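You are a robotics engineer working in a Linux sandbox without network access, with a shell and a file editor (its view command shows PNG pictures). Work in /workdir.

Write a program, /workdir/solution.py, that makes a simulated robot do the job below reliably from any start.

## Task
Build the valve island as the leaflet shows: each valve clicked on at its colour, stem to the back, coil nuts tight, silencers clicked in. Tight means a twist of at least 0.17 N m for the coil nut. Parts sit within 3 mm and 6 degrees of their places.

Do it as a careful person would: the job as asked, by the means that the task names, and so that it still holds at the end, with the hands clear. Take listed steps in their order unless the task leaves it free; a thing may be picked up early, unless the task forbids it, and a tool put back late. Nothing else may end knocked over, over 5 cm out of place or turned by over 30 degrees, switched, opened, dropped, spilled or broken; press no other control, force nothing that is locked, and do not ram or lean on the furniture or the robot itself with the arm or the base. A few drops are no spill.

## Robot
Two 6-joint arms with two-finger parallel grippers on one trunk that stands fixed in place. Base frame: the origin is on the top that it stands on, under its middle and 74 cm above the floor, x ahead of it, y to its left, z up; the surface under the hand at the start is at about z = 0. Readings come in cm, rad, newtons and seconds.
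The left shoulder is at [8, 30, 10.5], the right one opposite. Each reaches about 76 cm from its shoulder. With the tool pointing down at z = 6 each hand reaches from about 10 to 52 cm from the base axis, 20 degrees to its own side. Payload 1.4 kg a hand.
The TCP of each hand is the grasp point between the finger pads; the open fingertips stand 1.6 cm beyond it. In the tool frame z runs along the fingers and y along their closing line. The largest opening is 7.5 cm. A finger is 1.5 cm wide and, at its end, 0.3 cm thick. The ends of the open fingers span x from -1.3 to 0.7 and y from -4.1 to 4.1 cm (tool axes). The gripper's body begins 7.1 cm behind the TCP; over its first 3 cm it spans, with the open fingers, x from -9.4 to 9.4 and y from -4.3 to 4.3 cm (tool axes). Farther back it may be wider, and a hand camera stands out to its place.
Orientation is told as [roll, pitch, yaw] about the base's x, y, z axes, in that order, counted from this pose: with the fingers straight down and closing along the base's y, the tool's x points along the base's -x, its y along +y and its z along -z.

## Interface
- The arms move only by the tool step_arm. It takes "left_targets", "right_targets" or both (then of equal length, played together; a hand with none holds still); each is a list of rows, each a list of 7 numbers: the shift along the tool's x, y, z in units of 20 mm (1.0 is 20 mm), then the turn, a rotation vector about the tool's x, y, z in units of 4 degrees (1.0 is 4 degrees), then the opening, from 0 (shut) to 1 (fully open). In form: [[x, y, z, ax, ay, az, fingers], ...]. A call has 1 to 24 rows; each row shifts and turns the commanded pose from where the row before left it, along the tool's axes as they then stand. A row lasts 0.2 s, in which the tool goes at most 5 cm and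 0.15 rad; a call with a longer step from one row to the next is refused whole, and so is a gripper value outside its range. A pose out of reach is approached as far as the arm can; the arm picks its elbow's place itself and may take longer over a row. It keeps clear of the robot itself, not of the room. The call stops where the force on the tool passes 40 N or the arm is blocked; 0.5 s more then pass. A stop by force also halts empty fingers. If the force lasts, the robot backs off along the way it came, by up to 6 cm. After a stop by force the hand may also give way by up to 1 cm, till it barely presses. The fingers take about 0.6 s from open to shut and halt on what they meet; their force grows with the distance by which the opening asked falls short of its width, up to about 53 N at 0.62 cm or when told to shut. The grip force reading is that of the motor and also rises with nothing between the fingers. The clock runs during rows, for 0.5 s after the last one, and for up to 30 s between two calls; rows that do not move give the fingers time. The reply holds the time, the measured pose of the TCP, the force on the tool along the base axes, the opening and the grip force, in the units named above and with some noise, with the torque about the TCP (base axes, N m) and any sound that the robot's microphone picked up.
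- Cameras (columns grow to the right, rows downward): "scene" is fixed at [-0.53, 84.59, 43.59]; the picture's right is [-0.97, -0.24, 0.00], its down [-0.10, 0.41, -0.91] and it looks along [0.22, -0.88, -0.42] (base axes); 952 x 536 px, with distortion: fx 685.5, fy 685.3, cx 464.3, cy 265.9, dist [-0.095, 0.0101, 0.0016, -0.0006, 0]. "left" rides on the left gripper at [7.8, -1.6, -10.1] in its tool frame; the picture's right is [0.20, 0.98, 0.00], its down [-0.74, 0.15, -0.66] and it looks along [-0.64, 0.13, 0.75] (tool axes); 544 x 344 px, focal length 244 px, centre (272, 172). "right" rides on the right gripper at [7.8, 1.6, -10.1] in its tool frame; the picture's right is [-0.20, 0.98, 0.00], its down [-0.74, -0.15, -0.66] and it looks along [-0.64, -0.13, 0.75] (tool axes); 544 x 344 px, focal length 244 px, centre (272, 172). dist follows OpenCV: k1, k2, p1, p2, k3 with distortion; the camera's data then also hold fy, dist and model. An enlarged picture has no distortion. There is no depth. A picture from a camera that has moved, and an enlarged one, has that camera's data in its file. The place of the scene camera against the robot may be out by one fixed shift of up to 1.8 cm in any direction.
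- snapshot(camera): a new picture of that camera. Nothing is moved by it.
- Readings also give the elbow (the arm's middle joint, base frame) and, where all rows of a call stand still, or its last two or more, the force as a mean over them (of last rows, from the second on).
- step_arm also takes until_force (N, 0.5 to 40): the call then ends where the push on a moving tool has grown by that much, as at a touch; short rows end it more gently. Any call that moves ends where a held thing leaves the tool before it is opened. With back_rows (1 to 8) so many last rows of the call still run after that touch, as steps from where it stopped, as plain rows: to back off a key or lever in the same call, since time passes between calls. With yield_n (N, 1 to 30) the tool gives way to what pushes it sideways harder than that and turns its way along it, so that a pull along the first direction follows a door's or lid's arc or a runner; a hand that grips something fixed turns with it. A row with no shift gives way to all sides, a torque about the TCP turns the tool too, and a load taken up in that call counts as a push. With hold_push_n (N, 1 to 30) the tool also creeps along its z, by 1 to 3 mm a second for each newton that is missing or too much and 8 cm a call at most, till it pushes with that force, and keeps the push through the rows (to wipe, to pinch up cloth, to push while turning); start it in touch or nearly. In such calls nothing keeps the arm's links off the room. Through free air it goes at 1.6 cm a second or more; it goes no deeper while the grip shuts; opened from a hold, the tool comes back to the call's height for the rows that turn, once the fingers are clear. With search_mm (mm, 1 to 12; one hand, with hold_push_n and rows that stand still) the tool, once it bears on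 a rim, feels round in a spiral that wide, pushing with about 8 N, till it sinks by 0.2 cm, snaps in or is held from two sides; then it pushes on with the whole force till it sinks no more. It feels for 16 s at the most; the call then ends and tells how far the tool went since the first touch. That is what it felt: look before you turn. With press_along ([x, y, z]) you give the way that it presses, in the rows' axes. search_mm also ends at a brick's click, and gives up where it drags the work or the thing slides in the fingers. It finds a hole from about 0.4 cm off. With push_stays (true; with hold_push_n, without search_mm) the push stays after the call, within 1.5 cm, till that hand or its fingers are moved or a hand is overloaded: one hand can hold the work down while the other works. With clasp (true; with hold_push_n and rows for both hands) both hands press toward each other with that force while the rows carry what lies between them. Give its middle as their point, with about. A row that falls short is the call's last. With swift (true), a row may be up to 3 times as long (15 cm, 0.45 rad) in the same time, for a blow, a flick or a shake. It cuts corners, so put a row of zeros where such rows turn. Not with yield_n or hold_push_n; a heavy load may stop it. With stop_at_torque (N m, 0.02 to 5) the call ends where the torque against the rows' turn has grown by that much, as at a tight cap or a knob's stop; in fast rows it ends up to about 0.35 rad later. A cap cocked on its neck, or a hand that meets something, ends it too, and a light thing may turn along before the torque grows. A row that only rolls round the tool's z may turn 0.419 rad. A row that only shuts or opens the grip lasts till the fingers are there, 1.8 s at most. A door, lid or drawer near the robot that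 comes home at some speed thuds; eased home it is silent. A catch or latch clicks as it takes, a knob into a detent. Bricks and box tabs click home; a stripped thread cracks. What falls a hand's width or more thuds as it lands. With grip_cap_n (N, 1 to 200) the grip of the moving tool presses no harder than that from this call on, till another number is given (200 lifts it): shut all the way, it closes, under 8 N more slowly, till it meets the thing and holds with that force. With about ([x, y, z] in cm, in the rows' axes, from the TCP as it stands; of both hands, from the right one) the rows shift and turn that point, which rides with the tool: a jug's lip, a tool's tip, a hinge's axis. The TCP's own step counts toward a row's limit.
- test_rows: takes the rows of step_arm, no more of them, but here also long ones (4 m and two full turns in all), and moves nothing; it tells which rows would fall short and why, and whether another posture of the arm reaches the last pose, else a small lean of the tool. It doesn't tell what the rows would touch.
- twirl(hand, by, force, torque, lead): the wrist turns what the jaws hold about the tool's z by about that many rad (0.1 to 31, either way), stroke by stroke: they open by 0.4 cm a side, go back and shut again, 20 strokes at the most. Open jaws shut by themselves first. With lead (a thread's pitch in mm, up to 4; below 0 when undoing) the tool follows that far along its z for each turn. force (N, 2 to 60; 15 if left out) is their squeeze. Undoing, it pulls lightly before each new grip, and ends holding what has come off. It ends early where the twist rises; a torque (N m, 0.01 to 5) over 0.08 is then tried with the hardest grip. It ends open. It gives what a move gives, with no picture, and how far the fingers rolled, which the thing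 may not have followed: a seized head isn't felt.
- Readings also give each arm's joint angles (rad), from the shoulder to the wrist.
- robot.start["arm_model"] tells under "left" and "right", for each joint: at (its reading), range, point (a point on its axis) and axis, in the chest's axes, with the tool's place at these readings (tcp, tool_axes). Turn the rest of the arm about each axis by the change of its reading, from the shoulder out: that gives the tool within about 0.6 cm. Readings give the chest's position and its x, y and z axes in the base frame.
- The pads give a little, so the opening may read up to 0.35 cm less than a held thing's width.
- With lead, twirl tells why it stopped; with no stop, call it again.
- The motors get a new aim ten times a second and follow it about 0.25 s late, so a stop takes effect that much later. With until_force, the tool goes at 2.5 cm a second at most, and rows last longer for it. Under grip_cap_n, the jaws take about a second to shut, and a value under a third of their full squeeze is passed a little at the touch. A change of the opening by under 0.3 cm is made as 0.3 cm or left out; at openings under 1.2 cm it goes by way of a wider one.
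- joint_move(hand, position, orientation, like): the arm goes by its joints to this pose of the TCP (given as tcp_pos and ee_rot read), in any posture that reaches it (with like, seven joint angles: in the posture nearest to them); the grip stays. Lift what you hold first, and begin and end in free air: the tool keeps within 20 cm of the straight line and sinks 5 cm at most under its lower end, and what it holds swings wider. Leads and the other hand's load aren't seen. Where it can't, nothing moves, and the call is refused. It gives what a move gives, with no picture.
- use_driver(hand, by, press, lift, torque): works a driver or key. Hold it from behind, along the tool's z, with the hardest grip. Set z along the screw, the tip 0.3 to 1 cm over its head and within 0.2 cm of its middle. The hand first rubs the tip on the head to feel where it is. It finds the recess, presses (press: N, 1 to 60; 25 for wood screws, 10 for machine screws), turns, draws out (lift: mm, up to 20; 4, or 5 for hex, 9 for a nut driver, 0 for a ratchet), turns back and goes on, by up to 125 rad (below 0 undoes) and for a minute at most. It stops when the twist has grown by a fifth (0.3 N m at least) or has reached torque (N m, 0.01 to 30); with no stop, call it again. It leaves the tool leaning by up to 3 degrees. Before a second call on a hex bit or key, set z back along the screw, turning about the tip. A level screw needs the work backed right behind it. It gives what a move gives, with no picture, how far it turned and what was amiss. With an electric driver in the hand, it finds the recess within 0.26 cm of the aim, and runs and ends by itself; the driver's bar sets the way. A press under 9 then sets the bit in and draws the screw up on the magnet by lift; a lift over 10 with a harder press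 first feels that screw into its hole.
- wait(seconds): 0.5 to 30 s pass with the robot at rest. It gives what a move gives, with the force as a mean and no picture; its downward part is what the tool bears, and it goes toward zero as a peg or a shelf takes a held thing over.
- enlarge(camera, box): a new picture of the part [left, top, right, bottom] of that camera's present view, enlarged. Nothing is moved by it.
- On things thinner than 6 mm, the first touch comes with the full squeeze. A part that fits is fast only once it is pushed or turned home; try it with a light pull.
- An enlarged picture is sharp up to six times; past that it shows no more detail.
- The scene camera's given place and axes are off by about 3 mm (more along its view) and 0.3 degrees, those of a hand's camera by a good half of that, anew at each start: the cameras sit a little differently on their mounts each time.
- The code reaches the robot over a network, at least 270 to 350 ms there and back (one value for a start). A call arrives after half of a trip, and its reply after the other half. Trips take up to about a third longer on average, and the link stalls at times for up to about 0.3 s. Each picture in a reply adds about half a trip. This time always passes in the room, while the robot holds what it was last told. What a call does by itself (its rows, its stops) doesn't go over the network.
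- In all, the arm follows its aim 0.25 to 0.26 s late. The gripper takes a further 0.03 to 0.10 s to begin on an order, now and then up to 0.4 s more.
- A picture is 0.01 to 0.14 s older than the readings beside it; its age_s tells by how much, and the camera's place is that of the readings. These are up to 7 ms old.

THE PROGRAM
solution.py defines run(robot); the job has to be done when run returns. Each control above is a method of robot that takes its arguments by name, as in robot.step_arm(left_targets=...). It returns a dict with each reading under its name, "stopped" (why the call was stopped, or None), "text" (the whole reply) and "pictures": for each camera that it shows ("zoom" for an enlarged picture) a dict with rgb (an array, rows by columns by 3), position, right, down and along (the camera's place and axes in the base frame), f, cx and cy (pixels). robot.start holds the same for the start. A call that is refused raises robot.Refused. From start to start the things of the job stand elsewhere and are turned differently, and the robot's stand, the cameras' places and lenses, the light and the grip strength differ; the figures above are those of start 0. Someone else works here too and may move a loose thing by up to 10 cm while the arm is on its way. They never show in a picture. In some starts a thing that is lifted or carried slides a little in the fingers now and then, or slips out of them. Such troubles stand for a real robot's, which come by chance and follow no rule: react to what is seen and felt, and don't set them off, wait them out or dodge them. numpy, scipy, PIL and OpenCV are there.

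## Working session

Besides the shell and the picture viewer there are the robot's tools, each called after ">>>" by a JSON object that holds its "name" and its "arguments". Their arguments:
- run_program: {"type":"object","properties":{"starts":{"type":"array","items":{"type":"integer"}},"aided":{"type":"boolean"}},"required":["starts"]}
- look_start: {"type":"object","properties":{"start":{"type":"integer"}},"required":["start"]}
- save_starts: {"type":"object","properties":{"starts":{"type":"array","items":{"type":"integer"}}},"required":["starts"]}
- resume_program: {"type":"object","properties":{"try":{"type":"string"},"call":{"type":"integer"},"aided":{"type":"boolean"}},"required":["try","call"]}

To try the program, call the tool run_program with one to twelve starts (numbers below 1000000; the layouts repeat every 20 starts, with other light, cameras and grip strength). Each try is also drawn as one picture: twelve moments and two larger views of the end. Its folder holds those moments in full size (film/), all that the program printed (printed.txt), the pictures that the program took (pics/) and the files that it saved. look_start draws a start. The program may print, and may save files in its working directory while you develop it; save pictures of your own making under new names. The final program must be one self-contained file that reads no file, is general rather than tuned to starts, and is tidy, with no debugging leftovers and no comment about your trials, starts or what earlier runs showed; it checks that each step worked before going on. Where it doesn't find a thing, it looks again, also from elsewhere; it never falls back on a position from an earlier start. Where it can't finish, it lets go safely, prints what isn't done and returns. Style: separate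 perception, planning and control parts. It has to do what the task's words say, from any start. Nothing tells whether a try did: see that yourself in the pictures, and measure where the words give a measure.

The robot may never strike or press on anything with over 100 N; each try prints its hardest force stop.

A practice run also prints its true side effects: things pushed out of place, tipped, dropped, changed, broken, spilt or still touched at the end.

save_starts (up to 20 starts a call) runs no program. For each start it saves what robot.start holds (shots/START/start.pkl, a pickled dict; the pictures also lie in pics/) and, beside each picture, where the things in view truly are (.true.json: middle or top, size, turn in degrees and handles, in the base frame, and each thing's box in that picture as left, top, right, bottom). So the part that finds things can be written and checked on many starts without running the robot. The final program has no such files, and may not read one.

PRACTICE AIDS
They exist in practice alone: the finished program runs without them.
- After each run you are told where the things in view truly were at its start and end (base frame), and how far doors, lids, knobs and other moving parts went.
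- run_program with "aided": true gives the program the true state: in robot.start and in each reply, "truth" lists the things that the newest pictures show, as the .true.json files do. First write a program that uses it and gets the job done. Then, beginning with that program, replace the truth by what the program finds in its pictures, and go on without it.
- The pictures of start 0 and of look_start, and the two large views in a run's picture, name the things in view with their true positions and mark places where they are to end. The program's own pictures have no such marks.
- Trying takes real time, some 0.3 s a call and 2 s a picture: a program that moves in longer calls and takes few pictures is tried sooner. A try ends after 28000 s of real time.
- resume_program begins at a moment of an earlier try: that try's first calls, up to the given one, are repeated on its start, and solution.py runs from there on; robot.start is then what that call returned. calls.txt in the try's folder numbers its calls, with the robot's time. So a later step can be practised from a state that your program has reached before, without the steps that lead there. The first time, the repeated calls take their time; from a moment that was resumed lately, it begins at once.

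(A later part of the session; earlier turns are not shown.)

View /workdir/v/a.png

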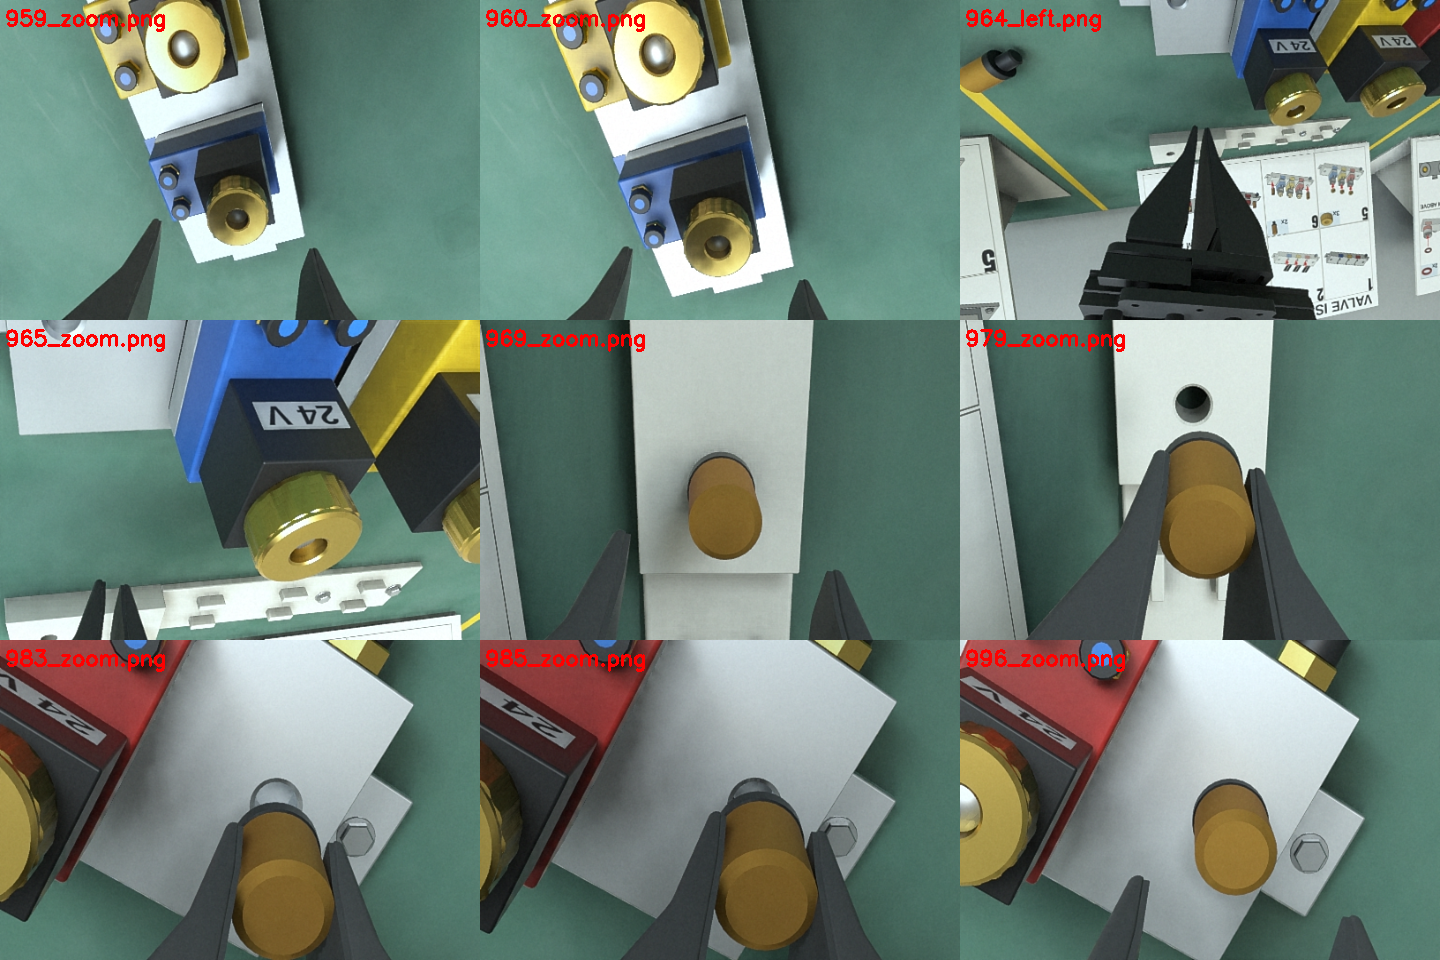

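>>> {"name": "run_program", "arguments": {"starts": [181,182,183,184,185,186,187,188], "aided": false}}

```text
start 181: the program ran to its end; ended at 1994 s after 882 calls; force stops 0; side effects: none; picture: runs/066_start181/film.png
truly, at the start (base frame, cm): black gasket middle [43.3, 28.5, 1.6], turned -88.0 degrees; black gasket middle [43.2, 22.8, 1.6], turned -90.0 degrees; solenoid coil middle [20.7, 3.6, 1.4], turned -113.0 degrees; black gasket middle [43.2, 16.8, 1.6], turned -90.0 degrees; solenoid coil middle [23.4, -1.2, 1.4], turned -88.0 degrees; red valve middle [33.2, 10.2, 3.4], turned -89.0 degrees; coil nut middle [12.7, 37.1, 0.7], turned -101.0 degrees; yellow valve middle [31.0, 34.4, 1.6], turned -100.0 degrees; coil nut middle [19.2, 45.3, 0.7], turned 67.0 degrees; blue valve middle [33.7, 19.5, 1.6], turned 50.0 degrees; coil nut middle [31.8, 42.7, 0.7], turned 66.0 degrees; silencer middle [43.2, 10.8, 2.9], turned -90.0 degrees; silencer middle [39.3, 5.3, 0.9], turned -106.0 degrees; baffle nut middle [20.7, -32.0, 9.4], turned -90.0 degrees; filter bowl middle [20.7, -32.0, 8.2], turned -90.0 degrees; bowl guard middle [20.7, -32.0, 7.7], turned -90.0 degrees
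truly, at the end (base frame, cm): black gasket middle [24.2, 17.8, 2.8], turned -90.0 degrees; solenoid coil middle [25.2, 17.8, 7.4], turned -91.0 degrees; black gasket middle [24.2, 23.6, 2.8], turned -91.0 degrees; solenoid coil middle [25.2, 23.6, 7.4], turned -91.0 degrees; black gasket middle [24.2, 12.0, 2.8], turned -90.0 degrees; solenoid coil middle [25.2, 11.9, 7.4], turned -93.0 degrees; red valve middle [24.2, 23.6, 6.4], turned -91.0 degrees; coil nut middle [25.2, 23.6, 9.4], turned 134.0 degrees; yellow valve middle [24.2, 17.8, 6.4], turned -91.0 degrees; coil nut middle [25.2, 12.0, 9.4], turned -15.0 degrees; blue valve middle [24.2, 12.0, 6.4], turned -91.0 degrees; coil nut middle [25.2, 17.8, 9.4], turned -33.0 degrees; silencer middle [24.2, 28.6, 3.7], turned 93.0 degrees; silencer middle [24.2, 7.0, 3.7], turned -46.0 degrees; scrap tray middle [21.7, -48.5, 1.5], turned -90.0 degrees; bowl guard middle [20.7, -32.0, 7.7], turned -90.0 degrees
Setback: the left arm would meet the robot
Setback: the left arm would meet the robot
Setback: the left arm would meet the robot
The valve island is built.

start 182: the program ran to its end; ended at 1937 s after 846 calls; force stops 0; side effects: none; picture: runs/066_start182/film.png
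truly, at the start (base frame, cm): black gasket middle [48.2, 23.8, 1.6], turned -90.0 degrees; solenoid coil middle [25.2, -6.9, 1.4], turned -29.0 degrees; black gasket middle [48.2, 17.8, 1.6], turned -90.0 degrees; solenoid coil middle [35.1, -9.3, 1.4], turned 121.0 degrees; black gasket middle [48.2, 11.8, 1.6], turned -90.0 degrees; solenoid coil middle [36.9, -2.4, 1.4], turned -87.0 degrees; red valve middle [37.6, 11.9, 3.4], turned -87.0 degrees; coil nut middle [32.7, 36.0, 0.7], turned -151.0 degrees; yellow valve middle [39.2, 26.3, 3.4], turned -90.0 degrees; coil nut middle [19.6, 20.4, 0.7], turned 33.0 degrees; blue valve middle [41.6, 19.6, 1.6], turned 62.0 degrees; coil nut middle [28.5, 31.4, 0.7], turned -95.0 degrees; silencer middle [37.6, 3.4, 0.9], turned -90.0 degrees; silencer middle [43.8, 1.6, 0.9], turned -120.0 degrees; air filter leaflet middle [52.6, -39.0, 13.3], turned -90.0 degrees; new element middle [25.7, -24.0, 1.7], turned -90.0 degrees
truly, at the end (base frame, cm): black gasket middle [29.2, 18.6, 2.8], turned -90.0 degrees; solenoid coil middle [30.2, 18.6, 7.4], turned -91.0 degrees; black gasket middle [29.2, 12.8, 2.8], turned -91.0 degrees; solenoid coil middle [30.2, 7.0, 7.4], turned -91.0 degrees; black gasket middle [29.2, 7.0, 2.8], turned -91.0 degrees; solenoid coil middle [30.2, 12.8, 7.4], turned -92.0 degrees; red valve middle [29.2, 18.6, 6.4], turned -91.0 degrees; coil nut middle [30.3, 18.6, 9.5], turned -158.0 degrees; yellow valve middle [29.2, 12.8, 6.4], turned -91.0 degrees; coil nut middle [30.3, 12.8, 9.5], turned 100.0 degrees; blue valve middle [29.2, 7.0, 6.4], turned -91.0 degrees; coil nut middle [30.2, 7.0, 9.5], turned -104.0 degrees; silencer middle [29.2, 23.6, 3.7], turned 103.0 degrees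; silencer middle [29.2, 2.0, 3.7], turned -51.0 degrees; filter bowl middle [25.7, -37.0, 8.2], turned -90.0 degrees; bowl guard middle [25.7, -37.0, 7.7], turned -90.0 degrees
The valve island is built.

start 183: the program ran to its end; ended at 2092 s after 952 calls; force stops 0; side effects: none; picture: runs/066_start183/film.png
truly, at the start (base frame, cm): black gasket middle [43.2, 13.8, 1.6], turned -90.0 degrees; solenoid coil middle [10.4, -14.3, 1.4], turned -166.0 degrees; black gasket middle [43.2, 7.8, 1.6], turned -90.0 degrees; solenoid coil middle [40.0, -21.1, 1.4], turned 147.0 degrees; black gasket middle [43.2, 1.8, 1.6], turned -90.0 degrees; solenoid coil middle [35.5, -11.8, 1.4], turned 154.0 degrees; red valve middle [33.2, 0.8, 1.6], turned -166.0 degrees; coil nut middle [17.8, 24.1, 0.7], turned -58.0 degrees; yellow valve middle [33.7, 16.6, 1.6], turned -175.0 degrees; coil nut middle [23.8, 23.6, 0.7], turned 18.0 degrees; blue valve middle [31.8, 9.1, 3.4], turned -91.0 degrees; coil nut middle [37.9, 24.1, 0.7], turned -161.0 degrees; silencer middle [43.2, -4.2, 2.9], turned -90.0 degrees; silencer middle [44.2, -15.5, 0.9], turned -2.0 degrees; valve ball middle [38.7, 41.0, 2.1], turned -90.0 degrees; new element middle [20.7, -34.0, 1.7], turned -90.0 degrees
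truly, at the end (base frame, cm): black gasket middle [24.2, 8.6, 2.8], turned -90.0 degrees; solenoid coil middle [25.2, 8.6, 7.4], turned -91.0 degrees; black gasket middle [24.2, -3.0, 2.8], turned -90.0 degrees; solenoid coil middle [25.2, 2.8, 7.4], turned -92.0 degrees; black gasket middle [24.2, 2.8, 2.8], turned -90.0 degrees; solenoid coil middle [25.2, -3.1, 7.4], turned -91.0 degrees; red valve middle [24.2, 8.6, 6.4], turned -91.0 degrees; coil nut middle [25.2, -3.0, 9.5], turned -90.0 degrees; yellow valve middle [24.2, 2.8, 6.4], turned -91.0 degrees; coil nut middle [25.2, 2.8, 9.4], turned 49.0 degrees; blue valve middle [24.2, -3.0, 6.4], turned -91.0 degrees; coil nut middle [25.2, 8.6, 9.4], turned -111.0 degrees; silencer middle [24.2, -8.0, 3.7], turned 89.0 degrees; silencer middle [24.2, 13.6, 3.7], turned 30.0 degrees; filter bowl middle [20.7, -47.0, 8.2], turned -90.0 degrees; bowl guard middle [20.7, -47.0, 7.7], turned -90.0 degrees
Setback: the gasket cannot be mounted from its grip
The valve island is built.

start 184: the program ran to its end; ended at 2070 s after 916 calls; force stops 0; side effects: none; picture: runs/066_start184/film.png
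truly, at the start (base frame, cm): black gasket middle [48.2, 8.8, 1.6], turned -90.0 degrees; black gasket middle [48.2, 2.8, 1.6], turned -90.0 degrees; solenoid coil middle [32.8, -20.3, 1.4], turned 30.0 degrees; black gasket middle [48.2, -3.2, 1.6], turned -90.0 degrees; solenoid coil middle [42.1, -26.4, 1.4], turned 125.0 degrees; red valve middle [38.4, -4.1, 1.6], turned -153.0 degrees; coil nut middle [34.0, 13.5, 0.7], turned -25.0 degrees; yellow valve middle [40.3, 11.3, 3.4], turned -63.0 degrees; coil nut middle [28.4, 18.7, 0.7], turned -129.0 degrees; blue valve middle [38.9, 4.5, 3.4], turned -88.0 degrees; coil nut middle [43.9, 28.0, 0.7], turned 165.0 degrees; silencer middle [48.2, -9.2, 2.9], turned -90.0 degrees; silencer middle [49.1, -22.2, 0.9], turned 90.0 degrees; valve ball middle [43.7, 36.0, 2.1], turned -90.0 degrees; valve ball middle [43.7, 40.4, 2.1], turned -90.0 degrees; red gasket middle [43.7, 45.4, 1.6], turned -90.0 degrees
truly, at the end (base frame, cm): black gasket middle [29.2, -2.2, 2.8], turned -90.0 degrees; solenoid coil middle [30.2, -8.0, 7.4], turned -91.0 degrees; black gasket middle [29.2, 3.6, 2.8], turned -91.0 degrees; solenoid coil middle [30.1, -2.2, 7.4], turned -91.0 degrees; black gasket middle [29.2, -8.0, 2.8], turned -89.0 degrees; solenoid coil middle [30.2, 3.6, 7.4], turned -92.0 degrees; red valve middle [29.2, 3.6, 6.4], turned -91.0 degrees; coil nut middle [30.2, -8.0, 9.5], turned 133.0 degrees; yellow valve middle [29.2, -2.2, 6.4], turned -91.0 degrees; coil nut middle [30.1, -2.2, 9.5], turned 139.0 degrees; blue valve middle [29.2, -8.0, 6.4], turned -91.0 degrees; coil nut middle [30.2, 3.6, 9.4], turned 149.0 degrees; silencer middle [29.2, -13.0, 3.7], turned -29.0 degrees; silencer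 middle [29.2, 8.6, 3.7], turned 121.0 degrees; baffle nut middle [25.7, -52.0, 9.4], turned -90.0 degrees; filter bowl middle [25.7, -52.0, 8.2], turned -90.0 degrees
Setback: the gasket has moved
Setback: the red valve has moved
Setback: the silencer is not where it was
The valve island is built.

start 185: the program ran to its end; ended at 2246 s after 992 calls; force stops 0; side effects: none; picture: runs/066_start185/film.png
truly, at the start (base frame, cm): black gasket middle [43.2, 3.8, 1.6], turned -90.0 degrees; solenoid coil middle [11.1, -9.7, 1.4], turned -176.0 degrees; black gasket middle [43.2, -2.2, 1.6], turned -90.0 degrees; solenoid coil middle [31.7, -27.1, 1.4], turned 38.0 degrees; black gasket middle [43.2, -8.2, 1.6], turned -90.0 degrees; solenoid coil middle [32.7, -5.0, 1.4], turned -157.0 degrees; red valve middle [35.9, -10.7, 3.4], turned -89.0 degrees; coil nut middle [2.9, 16.5, 0.7], turned -3.0 degrees; yellow valve middle [23.9, 14.5, 1.6], turned -2.0 degrees; coil nut middle [37.6, 24.3, 0.7], turned -37.0 degrees; blue valve middle [33.4, 3.1, 1.6], turned -151.0 degrees; coil nut middle [43.0, 13.0, 0.7], turned 48.0 degrees; silencer middle [43.2, -14.2, 2.9], turned -90.0 degrees; silencer middle [46.9, -17.7, 0.9], turned 81.0 degrees; valve ball middle [38.7, 31.0, 2.1], turned -90.0 degrees; valve ball middle [38.7, 35.4, 2.1], turned -90.0 degrees
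truly, at the end (base frame, cm): black gasket middle [24.2, -1.4, 2.8], turned -91.0 degrees; solenoid coil middle [25.2, -7.3, 7.4], turned -93.0 degrees; black gasket middle [24.2, -7.2, 2.8], turned -90.0 degrees; solenoid coil middle [25.2, -1.4, 7.4], turned -91.0 degrees; black gasket middle [24.2, -13.0, 2.8], turned -90.0 degrees; solenoid coil middle [25.2, -13.0, 7.4], turned -91.0 degrees; red valve middle [24.2, -1.4, 6.4], turned -91.0 degrees; coil nut middle [25.2, -13.0, 9.5], turned 155.0 degrees; yellow valve middle [24.2, -7.2, 6.4], turned -91.0 degrees; coil nut middle [25.2, -1.4, 9.5], turned 47.0 degrees; blue valve middle [24.2, -13.0, 6.4], turned -91.0 degrees; coil nut middle [25.2, -7.2, 9.5], turned 63.0 degrees; silencer middle [24.2, 3.6, 3.7], turned 40.0 degrees; silencer middle [24.2, -18.0, 3.7], turned -120.0 degrees; filter bowl middle [20.7, -57.0, 8.2], turned -90.0 degrees; bowl guard middle [20.7, -57.0, 7.7], turned -90.0 degrees
Setback: the left arm was stopped: stopped in row 5 (left hand): the held thing left the tool; the commanded pose is now the measured one
Setback: the left arm was stopped: stopped in row 7 (left hand): the held thing left the tool; the commanded pose is now the measured one
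Setback: the right hand does not get to its place
Setback: the silencer has moved
The valve island is built.

start 186: the program ran to its end; ended at 2226 s after 990 calls; force stops 0; side effects: none; picture: runs/066_start186/film.png
truly, at the start (base frame, cm): black gasket middle [48.2, 8.8, 1.6], turned -90.0 degrees; solenoid coil middle [20.2, -25.5, 1.4], turned -59.0 degrees; black gasket middle [48.2, 2.8, 1.6], turned -90.0 degrees; solenoid coil middle [31.3, -20.5, 1.4], turned -105.0 degrees; black gasket middle [48.2, -3.2, 1.6], turned -90.0 degrees; solenoid coil middle [38.4, -18.9, 1.4], turned -68.0 degrees; red valve middle [39.7, -6.3, 1.6], turned -64.0 degrees; coil nut middle [13.3, 12.0, 0.7], turned -121.0 degrees; yellow valve middle [39.0, 13.9, 1.6], turned -8.0 degrees; coil nut middle [21.8, 19.5, 0.7], turned 11.0 degrees; blue valve middle [40.8, 4.1, 3.4], turned -100.0 degrees; coil nut middle [41.0, 26.6, 0.7], turned -20.0 degrees; silencer middle [44.1, -19.0, 0.9], turned -86.0 degrees; silencer middle [50.3, -19.1, 0.9], turned -39.0 degrees; valve ball middle [43.7, 36.0, 2.1], turned -90.0 degrees; valve ball middle [43.7, 40.4, 2.1], turned -90.0 degrees
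truly, at the end (base frame, cm): black gasket middle [29.2, -2.2, 2.8], turned -90.0 degrees; solenoid coil middle [30.2, 3.6, 7.4], turned -91.0 degrees; black gasket middle [29.2, 3.6, 2.8], turned -90.0 degrees; solenoid coil middle [30.2, -2.2, 7.4], turned -91.0 degrees; black gasket middle [29.2, -8.0, 2.8], turned -90.0 degrees; solenoid coil middle [30.2, -8.1, 7.4], turned -90.0 degrees; red valve middle [29.2, 3.6, 6.4], turned -91.0 degrees; coil nut middle [30.2, -8.0, 9.4], turned -141.0 degrees; yellow valve middle [29.2, -2.2, 6.4], turned -91.0 degrees; coil nut middle [30.2, -2.2, 9.4], turned -13.0 degrees; blue valve middle [29.2, -8.0, 6.4], turned -91.0 degrees; coil nut middle [30.2, 3.6, 9.5], turned -71.0 degrees; silencer middle [29.2, 8.6, 3.7], turned 36.0 degrees; silencer middle [29.2, -13.0, 3.7], turned -4.0 degrees; baffle nut middle [25.7, -52.0, 9.4], turned -90.0 degrees; filter bowl middle [25.7, -52.0, 8.2], turned -90.0 degrees
Setback: the right arm was stopped: stopped in row 8 (right hand): the held thing left the tool; the commanded pose is now the measured one
Setback: the coil was not gripped well
Setback: the coil is not where it was
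Setback: the right arm was stopped: stopped in row 9 (right hand): the held thing left the tool; the commanded pose is now the measured one
The valve island is built.

start 187: the program ran to its end; ended at 2086 s after 900 calls; force stops 0; side effects: none; picture: runs/066_start187/film.png
truly, at the start (base frame, cm): black gasket middle [48.3, 8.4, 1.6], turned -91.0 degrees; solenoid coil middle [16.4, -15.6, 1.4], turned 117.0 degrees; black gasket middle [48.2, 2.8, 1.6], turned -90.0 degrees; black gasket middle [48.2, -3.2, 1.6], turned -90.0 degrees; solenoid coil middle [37.8, -15.8, 1.4], turned 174.0 degrees; red valve middle [38.5, -8.4, 3.4], turned -86.0 degrees; coil nut middle [23.0, 15.9, 0.7], turned 156.0 degrees; yellow valve middle [40.2, 8.0, 1.6], turned -103.0 degrees; coil nut middle [30.0, 18.3, 0.7], turned -36.0 degrees; blue valve middle [37.9, -0.9, 1.6], turned 166.0 degrees; coil nut middle [35.3, 20.2, 0.7], turned -52.0 degrees; silencer middle [42.2, -10.8, 0.9], turned 178.0 degrees; silencer middle [36.5, -23.8, 0.9], turned -10.0 degrees; valve ball middle [43.7, 36.0, 2.1], turned -90.0 degrees; valve ball middle [43.7, 40.4, 2.1], turned -90.0 degrees; red gasket middle [43.7, 45.4, 1.6], turned -90.0 degrees
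truly, at the end (base frame, cm): black gasket middle [29.2, -2.2, 2.8], turned -91.0 degrees; solenoid coil middle [30.2, 3.6, 7.4], turned -91.0 degrees; black gasket middle [29.2, -8.0, 2.8], turned -90.0 degrees; solenoid coil middle [30.2, -8.0, 7.4], turned -89.0 degrees; black gasket middle [29.2, 3.6, 2.8], turned -90.0 degrees; solenoid coil middle [30.2, -2.3, 7.4], turned -91.0 degrees; red valve middle [29.2, 3.6, 6.4], turned -90.0 degrees; coil nut middle [30.2, 3.6, 9.4], turned -175.0 degrees; yellow valve middle [29.2, -2.2, 6.4], turned -91.0 degrees; coil nut middle [30.2, -8.0, 9.4], turned -170.0 degrees; blue valve middle [29.2, -8.0, 6.4], turned -91.0 degrees; coil nut middle [30.2, -2.2, 9.4], turned -106.0 degrees; silencer middle [29.2, 8.6, 3.7], turned -100.0 degrees; silencer middle [29.2, -13.0, 3.7], turned -75.0 degrees; baffle nut middle [25.7, -52.0, 9.4], turned -90.0 degrees; filter bowl middle [25.7, -52.0, 8.2], turned -90.0 degrees
The valve island is built.

start 188: the program ran to its end; ended at 2045 s after 917 calls; force stops 0; side effects: none; picture: runs/066_start188/film.png
truly, at the start (base frame, cm): black gasket middle [48.2, 18.8, 1.6], turned -90.0 degrees; solenoid coil middle [11.5, -7.1, 1.4], turned -133.0 degrees; black gasket middle [48.2, 12.8, 1.6], turned -90.0 degrees; black gasket middle [48.2, 6.8, 1.6], turned -90.0 degrees; solenoid coil middle [36.1, -7.3, 1.4], turned -72.0 degrees; red valve middle [38.9, 7.3, 3.4], turned -117.0 degrees; coil nut middle [22.0, 26.0, 0.7], turned -169.0 degrees; yellow valve middle [38.1, 18.9, 1.6], turned -178.0 degrees; coil nut middle [32.4, 28.7, 0.7], turned 59.0 degrees; blue valve middle [39.2, 13.3, 3.4], turned -90.0 degrees; coil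 nut middle [41.4, 31.2, 0.7], turned 124.0 degrees; silencer middle [43.9, -0.1, 0.9], turned 70.0 degrees; silencer middle [42.9, -11.7, 0.9], turned 179.0 degrees; new element middle [25.7, -29.0, 1.7], turned -90.0 degrees; baffle nut middle [25.7, -42.0, 9.4], turned -90.0 degrees; air filter leaflet middle [52.6, -44.0, 13.3], turned -90.0 degrees
truly, at the end (base frame, cm): black gasket middle [29.1, 2.0, 2.8], turned -90.0 degrees; solenoid coil middle [30.2, 13.6, 7.4], turned -91.0 degrees; black gasket middle [29.2, 13.6, 2.8], turned -90.0 degrees; solenoid coil middle [30.2, 7.8, 7.4], turned -93.0 degrees; black gasket middle [29.2, 7.8, 2.8], turned -91.0 degrees; solenoid coil middle [30.3, 2.0, 7.4], turned -91.0 degrees; red valve middle [29.2, 13.6, 6.4], turned -91.0 degrees; coil nut middle [30.3, 13.6, 9.5], turned 40.0 degrees; yellow valve middle [29.2, 7.8, 6.4], turned -91.0 degrees; coil nut middle [30.2, 2.0, 9.5], turned 49.0 degrees; blue valve middle [29.2, 2.0, 6.4], turned -91.0 degrees; coil nut middle [30.3, 7.8, 9.5], turned 70.0 degrees; silencer middle [43.9, -0.1, 0.9], turned 70.0 degrees; silencer middle [29.2, -3.0, 3.7], turned -43.0 degrees; bowl guard middle [25.7, -42.0, 7.7], turned -90.0 degrees; valve head body middle [29.9, 55.0, 3.3], turned -90.0 degrees
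Setback: no silencer can be gripped
Setback: no silencer can be gripped
Setback: no silencer can be gripped
Setback: no silencer can be gripped
Setback: no silencer can be gripped
Setback: no silencer can be gripped
Setback: no silencer can be gripped
Setback: no silencer can be gripped
Setback: no silencer can be gripped
Setback: no silencer can be gripped
Setback: no silencer can be gripped
Setback: no silencer can be gripped
Not done: no silencer can be gripped; not mounted: 1 x silencer
```

```bash
cd /workdir; python - <<'E'
import glob,cv2,numpy as np
fs=sorted(glob.glob('/workdir/runs/066_start188/pics/*.png'),key=lambda f:int(f.split('/')[-1].split('_')[0]))[-9:]
ims=[]
for f in fs:
    im=cv2.resize(cv2.imread(f),(480,320));cv2.putText(im,f.split('/')[-1],(5,25),0,0.7,(0,0,255),2);ims.append(im)
cv2.imwrite('/workdir/v/a.png',np.vstack([np.hstack(ims[i:i+3]) for i in range(0,9,3)]))
E
for d in runs/0[45]*_start{8,28,108,128,148,168}; do [ -f $d/log.txt ] && echo $d && grep "take silencer\|no silencer" $d/log.txt | cut -c1-170; done; sed -n 1,183p src/g_planning.py; dev/build.sh dev/logp.py
```

```text
runs/041_start28
[1747 c713 p103] take silencer right shift [ 0.26  0.19 -0.09] tilt 45 open 3.8 q 0.79 TRUTH [42.9, -11.7, 0.9] yaw 179.0 tilt 91 err [-0.1   0.11 -0.07] -> -10.85
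[1944 c832 p123] take silencer right shift [0.27 0.1  0.01] tilt 9 open 5.7 q 0.76 TRUTH [43.9, -0.1, 0.9] yaw 70.0 tilt 91 err [0.   0.09 0.01] -> None
[1990 c856 p126] take silencer left shift [ 0.25 -0.35  0.27] tilt 44 open 3.8 q 0.67 TRUTH [29.6, -13.5, 0.9] yaw 74.0 tilt 91 err [ 0.48 -0.3   0.29] -> 10.85
runs/052_start108
[1728 c722 p104] take silencer right shift [ 0.03 -0.    0.05] tilt 45 open 3.8 q 0.80 TRUTH [42.9, -11.7, 0.9] yaw 179.0 tilt 91 err [-0.15 -0.08  0.06] -> -10.85
[1784 c755 p109] take silencer right shift [ 0.01  0.04 -0.04] tilt 9 open 5.7 q 0.78 TRUTH [43.9, -0.1, 0.9] yaw 70.0 tilt 91 err [-0.15 -0.03 -0.04] -> None
[1830 c781 p112] take silencer left shift [-0.3  -0.82  0.29] tilt 44 open 3.8 q 0.76 TRUTH [29.0, -14.1, 0.9] yaw -161.0 tilt 91 err [ 0.15 -0.74  0.31] -> 10.85
[1833 c784 p113] take silencer left shift [-0.25  0.32  0.07] tilt 45 open 3.8 q 0.87 TRUTH [29.0, -14.1, 0.9] yaw -161.0 tilt 91 err [-0.1  -0.43  0.41] -> 10.85
runs/054_start128
[1869 c789 p107] take silencer right shift [ 0.19  0.08 -0.01] tilt 45 open 3.8 sag -0.00 q 0.79 TRUTH [42.9, -11.7, 0.9] yaw 179.0 tilt 91 err [0.03 0.18 0.01] -> -10.85
[1928 c822 p112] take silencer right shift [0.16 0.09 0.  ] tilt 9 open 5.7 sag -0.01 q 0.77 TRUTH [43.9, -0.1, 0.9] yaw 70.0 tilt 91 err [0.   0.14 0.  ] -> None
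[1984 c853 p115] take silencer left shift [-0.33 -0.54 -0.02] tilt 46 open 3.8 sag 0.49 q 0.80 TRUTH [30.7, -20.1, 0.9] yaw 54.0 tilt 91 err [ 0.15 -0.14  0.06] -> 10.85
runs/059_start148
[1850 c800 p118] take silencer right shift [ 0.37 -0.09 -0.01] tilt 45 open 3.8 sag 0.03 q 0.82  -> -10.85
[1902 c830 p123] take silencer right shift [ 0.2  -0.03  0.  ] tilt 9 open 5.7 sag -0.02 q 0.80  -> None
[1955 c860 p126] take silencer left shift [-0.   -0.15 -0.02] tilt 46 open 3.8 sag 0.52 q 0.81  -> 10.85


# ======================================================================================
# Planning: room for the hand, routes, viewpoints, and grasps with the regrasps between them
# ======================================================================================

PARKED = np.array([-0.8, -0.15, 1.55, 1.35, 1.57, 0.8])
READY = np.array([0.0, -0.1, 1.7, 1.35, 1.57, 0.0])
JOINT_MARGIN = 0.06
HAND_MARKS = np.array([(0, 0, FINGER_TIP), (-9, 0, -7), (8, 0, -11)])
LEAST_GAP, OVERLAP, REGRASP_COST = 0.7, 0.7, 2.5
NUT_GRIP, STROKE_STEP = 0.5, 0.05


def carried(poses, points):
    """Points of a body at each of many poses."""
    return points @ poses[..., :3, :3].swapaxes(-1, -2) + poses[..., None, :3, 3]


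def balls(points, radius):
    """Rows of x, y, z and radius."""
    return np.c_[points, np.full(len(points), radius)]


@functools.lru_cache
def hand_balls(hand, opening):
    """Balls that cover a hand, in the tool's frame."""
    parts = [balls(PALM.solids[0].skin(1.6), 0.5), balls([(-4.4, 0, z) for z in (-11, -14, -17)], 3.6)]
    lens = np.array([8.5, -1.8 if hand == "left" else 1.8, -10.9])
    parts += [balls([lens, lens - 1.5 * Z], 2.1), balls(np.linspace((-1.4, 0, -12), lens, 8), 1.1)]
    for sign, finger in FINGERS.items():
        tip, blade, root = finger.solids
        for points, radius in ((np.vstack([tip.corners, tip.skin(0.55)]), 0.0), (blade.skin(1.1), 0.25),
                               (root.skin(1.5), 0.4)):
            parts.append(balls(points + Y * sign * opening / 2, radius))
    return np.vstack(parts)


class Room:
    """How much room a hand has among the things of the scene and the robot's own body."""

    def __init__(self, scene, hand, postures, without=None):
        self.scene, self.hand, self.calibration = scene, hand, scene.calibration
        self.chain = self.calibration.chains[hand]
        fixed = [(TRUNK, np.eye(4))] + [(ARM_BASE, frame(chain.base)) for chain in self.calibration.chains.values()]
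        self.bodies = [(shape, inverse(pose)) for shape, pose in scene.bodies(without) + fixed]
        other = HANDS[1 - HANDS.index(hand)]
        chain, q = self.calibration.chains[other], postures[other]
        shoulder, elbow, fore, wrist = chain.joints(q)
        foot = np.linspace((0, -8, 3.5), (0, 8, 3.5), 5)
        self.robot = np.vstack([balls(np.linspace(shoulder, elbow, 7), 5.0), balls(np.linspace(elbow, fore, 7), 8.0),
                                balls([wrist, *moved(chain.forward(q), [(-4, 0, -7), (0, 0, -2), (7, 0, -11)])], 6.5),
                                balls(np.linspace(0 * Z, (-8.4, 0, 30), 9), 5.9),
                                balls(chain.base + foot, 4.8), balls(self.chain.base + foot, 4.8)])

    def at_points(self, points, radii=0.0):
        """Distances of points, or of balls, from everything but the table; they count up to 3 cm."""
        room = np.full(len(points), 3.0) + radii
        if self.scene.manifold_shape is not None:
            room = np.minimum(room, self.scene.clutter.distance(points) - 0.2)
        for shape, into in self.bodies:
            local = moved(into, points)
            close = np.maximum(shape.low - local, local - shape.high).max(1) < room
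            if close.any():
                room[close] = np.minimum(room[close], shape.distance(local[close]))
        return room - radii

    def around(self, q, opening, load=None):
        """For each posture, the hand's distances from things, from the table and from the robot."""
        cover = hand_balls(self.hand, round(opening, 1))
        if load is not None:
            cover = np.vstack([cover, balls(load, 0.1)])
        points, radii = carried(self.calibration.tool(self.hand, q), cover[:, :3]), cover[:, 3]
        things = self.at_points(points.reshape(-1, 3), np.tile(radii, len(q))).reshape(len(q), -1).min(1)
        joints = self.chain.joints(q)
        wrist = np.stack([joints[:, 2], joints[:, 3], joints[:, 3] + self.chain.wrist_axes(q)[:, :, 0] * 5], axis=1)
        things = np.minimum(things, self.at_points(wrist.reshape(-1, 3), 4.0).reshape(-1, 3).min(1))
        some = (radii > 1) | (np.arange(len(radii)) % 4 == 0)
        some[ConvexHull(cover[:, :3]).vertices] = True
        robot = self._from_robot(q, np.concatenate([points[:, some], wrist], axis=1), np.r_[radii[some], 4.5, 3.5, 3.8])
        return np.array([things, (points[..., 2] - radii).min(1), robot])

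    def _from_robot(self, q, points, radii):
        """For each posture, the distance of its balls from the robot, and from postures that the robot has barred."""
        joints = self.chain.joints(q)
        upper_arm = np.linspace(joints[:, 0], joints[:, 1], 7, axis=1)
        middles = np.concatenate([upper_arm, np.broadcast_to(self.robot[:, :3], (len(q), len(self.robot), 3))], axis=1)
        gaps = np.linalg.norm(points[:, :, None] - middles[:, None], axis=3) - np.r_[[4.6] * 7, self.robot[:, 3]]
        barred = [12 * np.abs(q - posture).max(1) - 2.5 for posture in self.chain.barred]
        return np.min([(gaps.min(2) - radii).min(1), *barred], axis=0)

    def clearance(self, q, opening):
        return self.around(np.atleast_2d(q), opening).min(0)

    def joint_margin(self, tools, rise):
        """How far the joints stay from their limits at tool poses, and on rising from them."""
        postures = (self.calibration.posture(self.hand, frame(Z * up) @ tools) for up in (0, rise))
        return np.minimum(*(self.calibration.margin(self.hand, q) for q in postures))

    def _raised(self, q, up, back):
        T = self.chain.forward(q)
        q = self.chain.backward(shifted(T, up * Z - back * unit((T[:3, 3] - self.chain.base) * (1, 1, 0))))
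        q = np.clip(q, self.chain.limits[:, 0] + 0.04, self.chain.limits[:, 1] - 0.04)
        q[3] -= max(0, 0.04 - self.calibration.play(self.hand, q)[1])
        return q

    def _lack(self, path, opening, load):
        """How much room a path lacks, summed along it; infinite if it comes too close anywhere.

        What is asked for, from things, the table and the robot, grows as the hand moves sideways from the path's ends.
        """
        q = np.vstack([np.linspace(a, b, 2 + int(np.abs(b - a).max() / 0.04)) for a, b in zip(path, path[1:])])
        room, marks = self.around(q, opening, load), carried(self.chain.forward(q), HAND_MARKS)[..., :2]
        asked = np.array([[2.5], [2.0], [1.5]])
        for end in (0, -1):
            away = np.linalg.norm(marks - marks[end], axis=2).max(1)
            asked = np.minimum(asked, room[:, [end]] - 0.25 + np.outer((0.5, 0.3, 0.1), away))
        return np.inf if (room < np.minimum(asked, 1.3) - 0.6).any() else (np.maximum(0, asked - room) ** 2).sum()

    def route(self, start, end, opening, load=None):
        """Postures that lead clear of everything from one posture to another, or None."""
        lifts = [(0, 0), (3, 0), (6, 0), (9, 0), (13, 0), (3, 5), (8, 5), (13, 8), (18, 12)]
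        firsts, lasts = ([self._raised(q, *lift) for lift in lifts] for q in (start, end))
        paths = [np.array([start, a, b, end]) for a in firsts for b in lasts]
        paths.sort(key=lambda path: np.linalg.norm(np.diff(path[:, :4], axis=0), axis=1).sum())
        paths += [np.array([start, a, READY, b, end]) for a in firsts[2::2] for b in lasts[2::2]]
        best = (np.inf, None)
        for path in paths:
            best = min(best, (self._lack(path, opening, load), path[1:]), key=lambda pair: pair[0])
            if best[0] < 0.05:
                break
        return best[1]

    def viewpoint(self, q_now, points, distance, random, normals=None):
        """A posture from which the camera sees points well, from the side of their normals. Returns its worth too."""
        count, mount = 3000, self.calibration.mount(self.hand)
        yaw, pitch, roll = random.uniform((-math.pi, -0.6, -0.4), (math.pi, 0.6, 0.4), (count, 3)).T
        tools = np.tile(np.eye(4), (count, 1, 1))
        tools[:, :3, :3] = about(2, yaw) @ about(1, pitch) @ about(0, roll) @ TOOL_DOWN
        sights = np.c_[random.uniform((-0.4, -0.5), (0.4, -0.25), (count, 2)), np.ones(count)]
        sights *= distance * random.uniform(0.85, 1.3, (count, 1)) / np.linalg.norm(sights, axis=1, keepdims=True)
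        tools[:, :3, 3] = points.mean(0) - (tools[:, :3, :3] @ moved(mount, sights)[..., None])[..., 0]
        q = self.calibration.posture(self.hand, tools)
        reached = (self.calibration.margin(self.hand, q) > JOINT_MARGIN) & (tools[:, 2, 3] > 5)
        q, tools = q[reached], tools[reached]
        offsets = points - (tools @ mount)[:, None, :3, 3]
        local, ranges = offsets @ (tools @ mount)[:, :3, :3], np.linalg.norm(offsets, axis=2)
        rays = offsets / ranges[..., None]
        worth = (np.abs(local[..., :2]) < local[..., 2:] * (1.05, 0.66)).all(2) * distance / ranges
        if normals is None:
            worth = worth * ramp(-rays[..., 2], 0.3, 0.8) * (1 - 0.3 * ramp(-rays[..., 2], 0.9, 0.97))
        else:
            worth = worth * ramp(-(rays * normals).sum(2), 0.2, 0.5)
        effort = 0.04 * np.abs(q - q_now).sum(1)
        best = (0.0, None)
        for i in np.argsort(effort - worth.mean(1))[:80]:
            if worth[i].mean() - effort[i] > best[0] and self.clearance(q[i], SHUT)[0] > 2:
                bodies = hand_bodies(tools[i], SHUT) + self.scene.bodies()
                seen = cast(bodies, (tools[i] @ mount)[:3, 3], rays[i])[0] > ranges[i] - 0.3
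                best = max(best, ((worth[i] * seen).mean() - effort[i], q[i]), key=lambda pair: pair[0])
        return best


@functools.lru_cache
def grasps_of(kind):
    """All grasps of a kind of part: the tool's pose in the part's frame, the width gripped, and a cost."""
    poses, widths, costs = [], [], []
    for point, axis, width, depths, aside, cost in kind.pinches:
        hand = hand_balls("left", round(width + 2 * LEAST_GAP, 1))
        endwise = axis[2] != 0
        closings = (axis,) if kind.round and not endwise else (axis, -axis)
        steps = range(1 if kind.round and endwise else 48)
        for closing, step, depth, side in itertools.product(closings, steps, depths, sorted({-aside, 0, aside})):
            z = rotation(axis * step * 7.5 * DEG) @ (X if endwise else -Z)
            x = np.cross(closing, z)
            T = frame(point + (depth - FINGER_TIP) * z + side * x, np.c_[x, closing, z])
            if (kind.shape.distance(moved(T, hand[:, :3])) - hand[:, 3]).min() > 0.2:
                poses.append(T)
                widths.append(width)
                shallow = 0.8 * (1 - depth / max(depths)) + 6 * max(0, OVERLAP - depth - point[2])
                costs.append(cost + shallow + 0.6 * (side != 0))
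    return np.array(poses), np.array(widths), np.array(costs)
```

View /workdir/v/a.png

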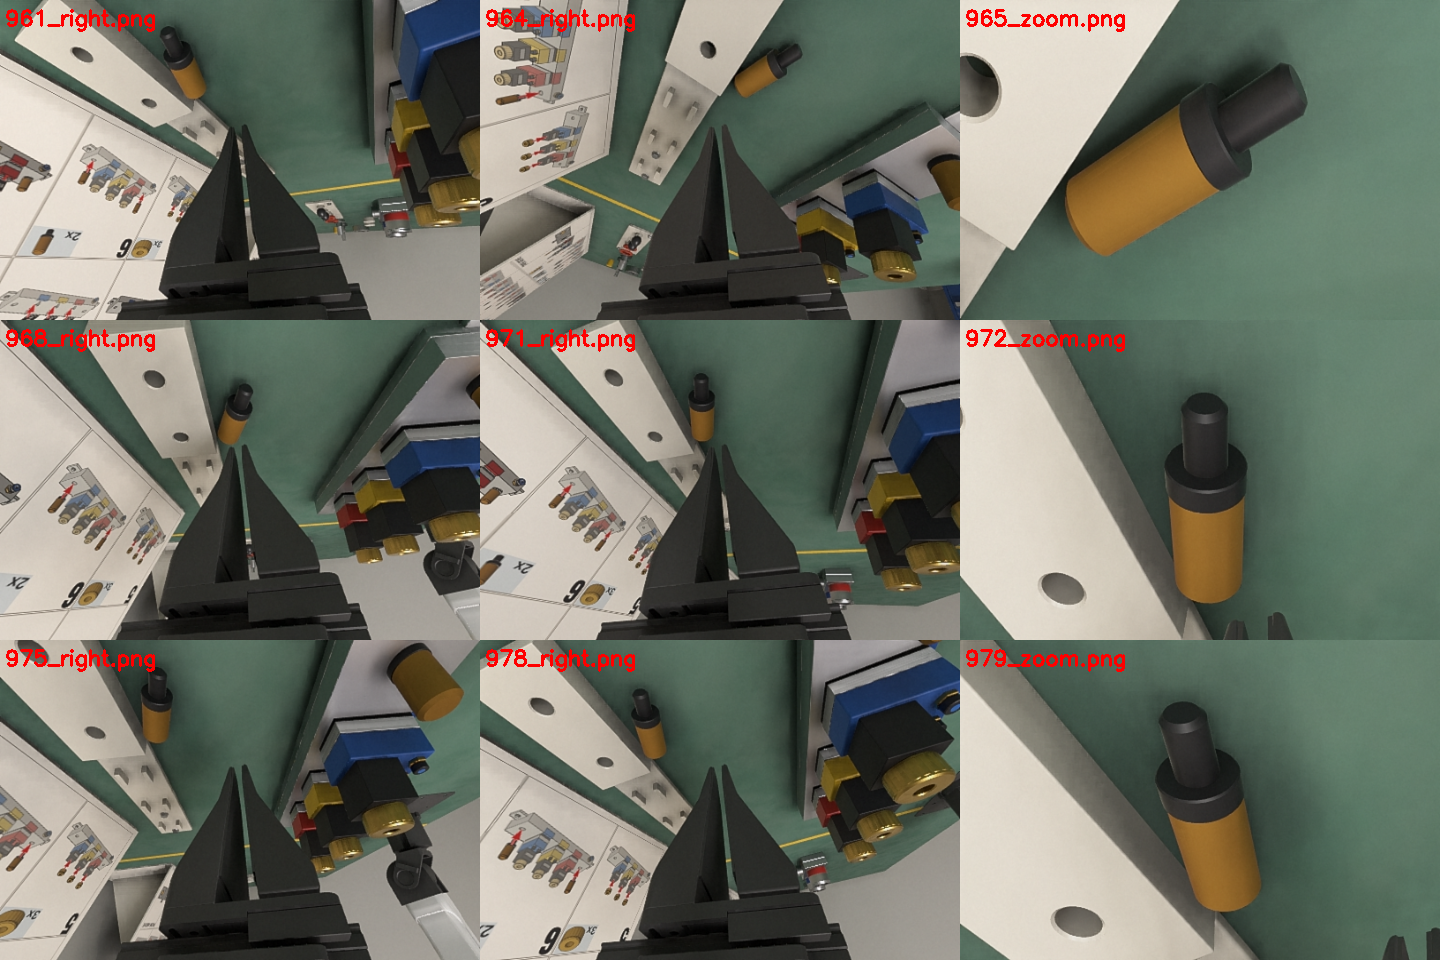

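>>> {"name": "run_program", "arguments": {"starts": [188], "aided": true}}

```text
start 188: the program ran to its end; ended at 1956 s after 867 calls; force stops 0; side effects: none; picture: runs/067_start188/film.png
truly, at the start (base frame, cm): black gasket middle [48.2, 18.8, 1.6], turned -90.0 degrees; solenoid coil middle [11.5, -7.1, 1.4], turned -133.0 degrees; black gasket middle [48.2, 12.8, 1.6], turned -90.0 degrees; black gasket middle [48.2, 6.8, 1.6], turned -90.0 degrees; solenoid coil middle [36.1, -7.3, 1.4], turned -72.0 degrees; red valve middle [38.9, 7.3, 3.4], turned -117.0 degrees; coil nut middle [22.0, 26.0, 0.7], turned -169.0 degrees; yellow valve middle [38.1, 18.9, 1.6], turned -178.0 degrees; coil nut middle [32.4, 28.7, 0.7], turned 59.0 degrees; blue valve middle [39.2, 13.3, 3.4], turned -90.0 degrees; coil nut middle [41.4, 31.2, 0.7], turned 124.0 degrees; silencer middle [43.9, -0.1, 0.9], turned 70.0 degrees; silencer middle [42.9, -11.7, 0.9], turned 179.0 degrees; new element middle [25.7, -29.0, 1.7], turned -90.0 degrees; baffle nut middle [25.7, -42.0, 9.4], turned -90.0 degrees; air filter leaflet middle [52.6, -44.0, 13.3], turned -90.0 degrees
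truly, at the end (base frame, cm): black gasket middle [29.2, 7.8, 2.8], turned -91.0 degrees; solenoid coil middle [30.2, 13.6, 7.4], turned -91.0 degrees; black gasket middle [29.2, 2.0, 2.8], turned -91.0 degrees; solenoid coil middle [30.2, 7.9, 7.4], turned -91.0 degrees; black gasket middle [29.2, 13.6, 2.8], turned -90.0 degrees; solenoid coil middle [30.2, 2.0, 7.4], turned -91.0 degrees; red valve middle [29.2, 13.6, 6.4], turned -91.0 degrees; coil nut middle [30.2, 2.0, 9.4], turned -72.0 degrees; yellow valve middle [29.2, 7.8, 6.4], turned -91.0 degrees; coil nut middle [30.3, 7.8, 9.5], turned -44.0 degrees; blue valve middle [29.2, 2.0, 6.4], turned -91.0 degrees; coil nut middle [30.2, 13.6, 9.4], turned 102.0 degrees; silencer middle [43.9, -0.1, 0.9], turned 70.0 degrees; silencer middle [29.2, -3.0, 3.7], turned -50.0 degrees; bowl guard middle [25.7, -42.0, 7.7], turned -90.0 degrees; valve head body middle [29.9, 55.0, 3.3], turned -90.0 degrees
Setback: no silencer can be gripped
Setback: no silencer can be gripped
Setback: no silencer can be gripped
Setback: no silencer can be gripped
Setback: no silencer can be gripped
Setback: no silencer can be gripped
Setback: no silencer can be gripped
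Setback: no silencer can be gripped
Setback: no silencer can be gripped
Setback: no silencer can be gripped
Setback: no silencer can be gripped
Setback: no silencer can be gripped
Not done: no silencer can be gripped; not mounted: 1 x silencer
```

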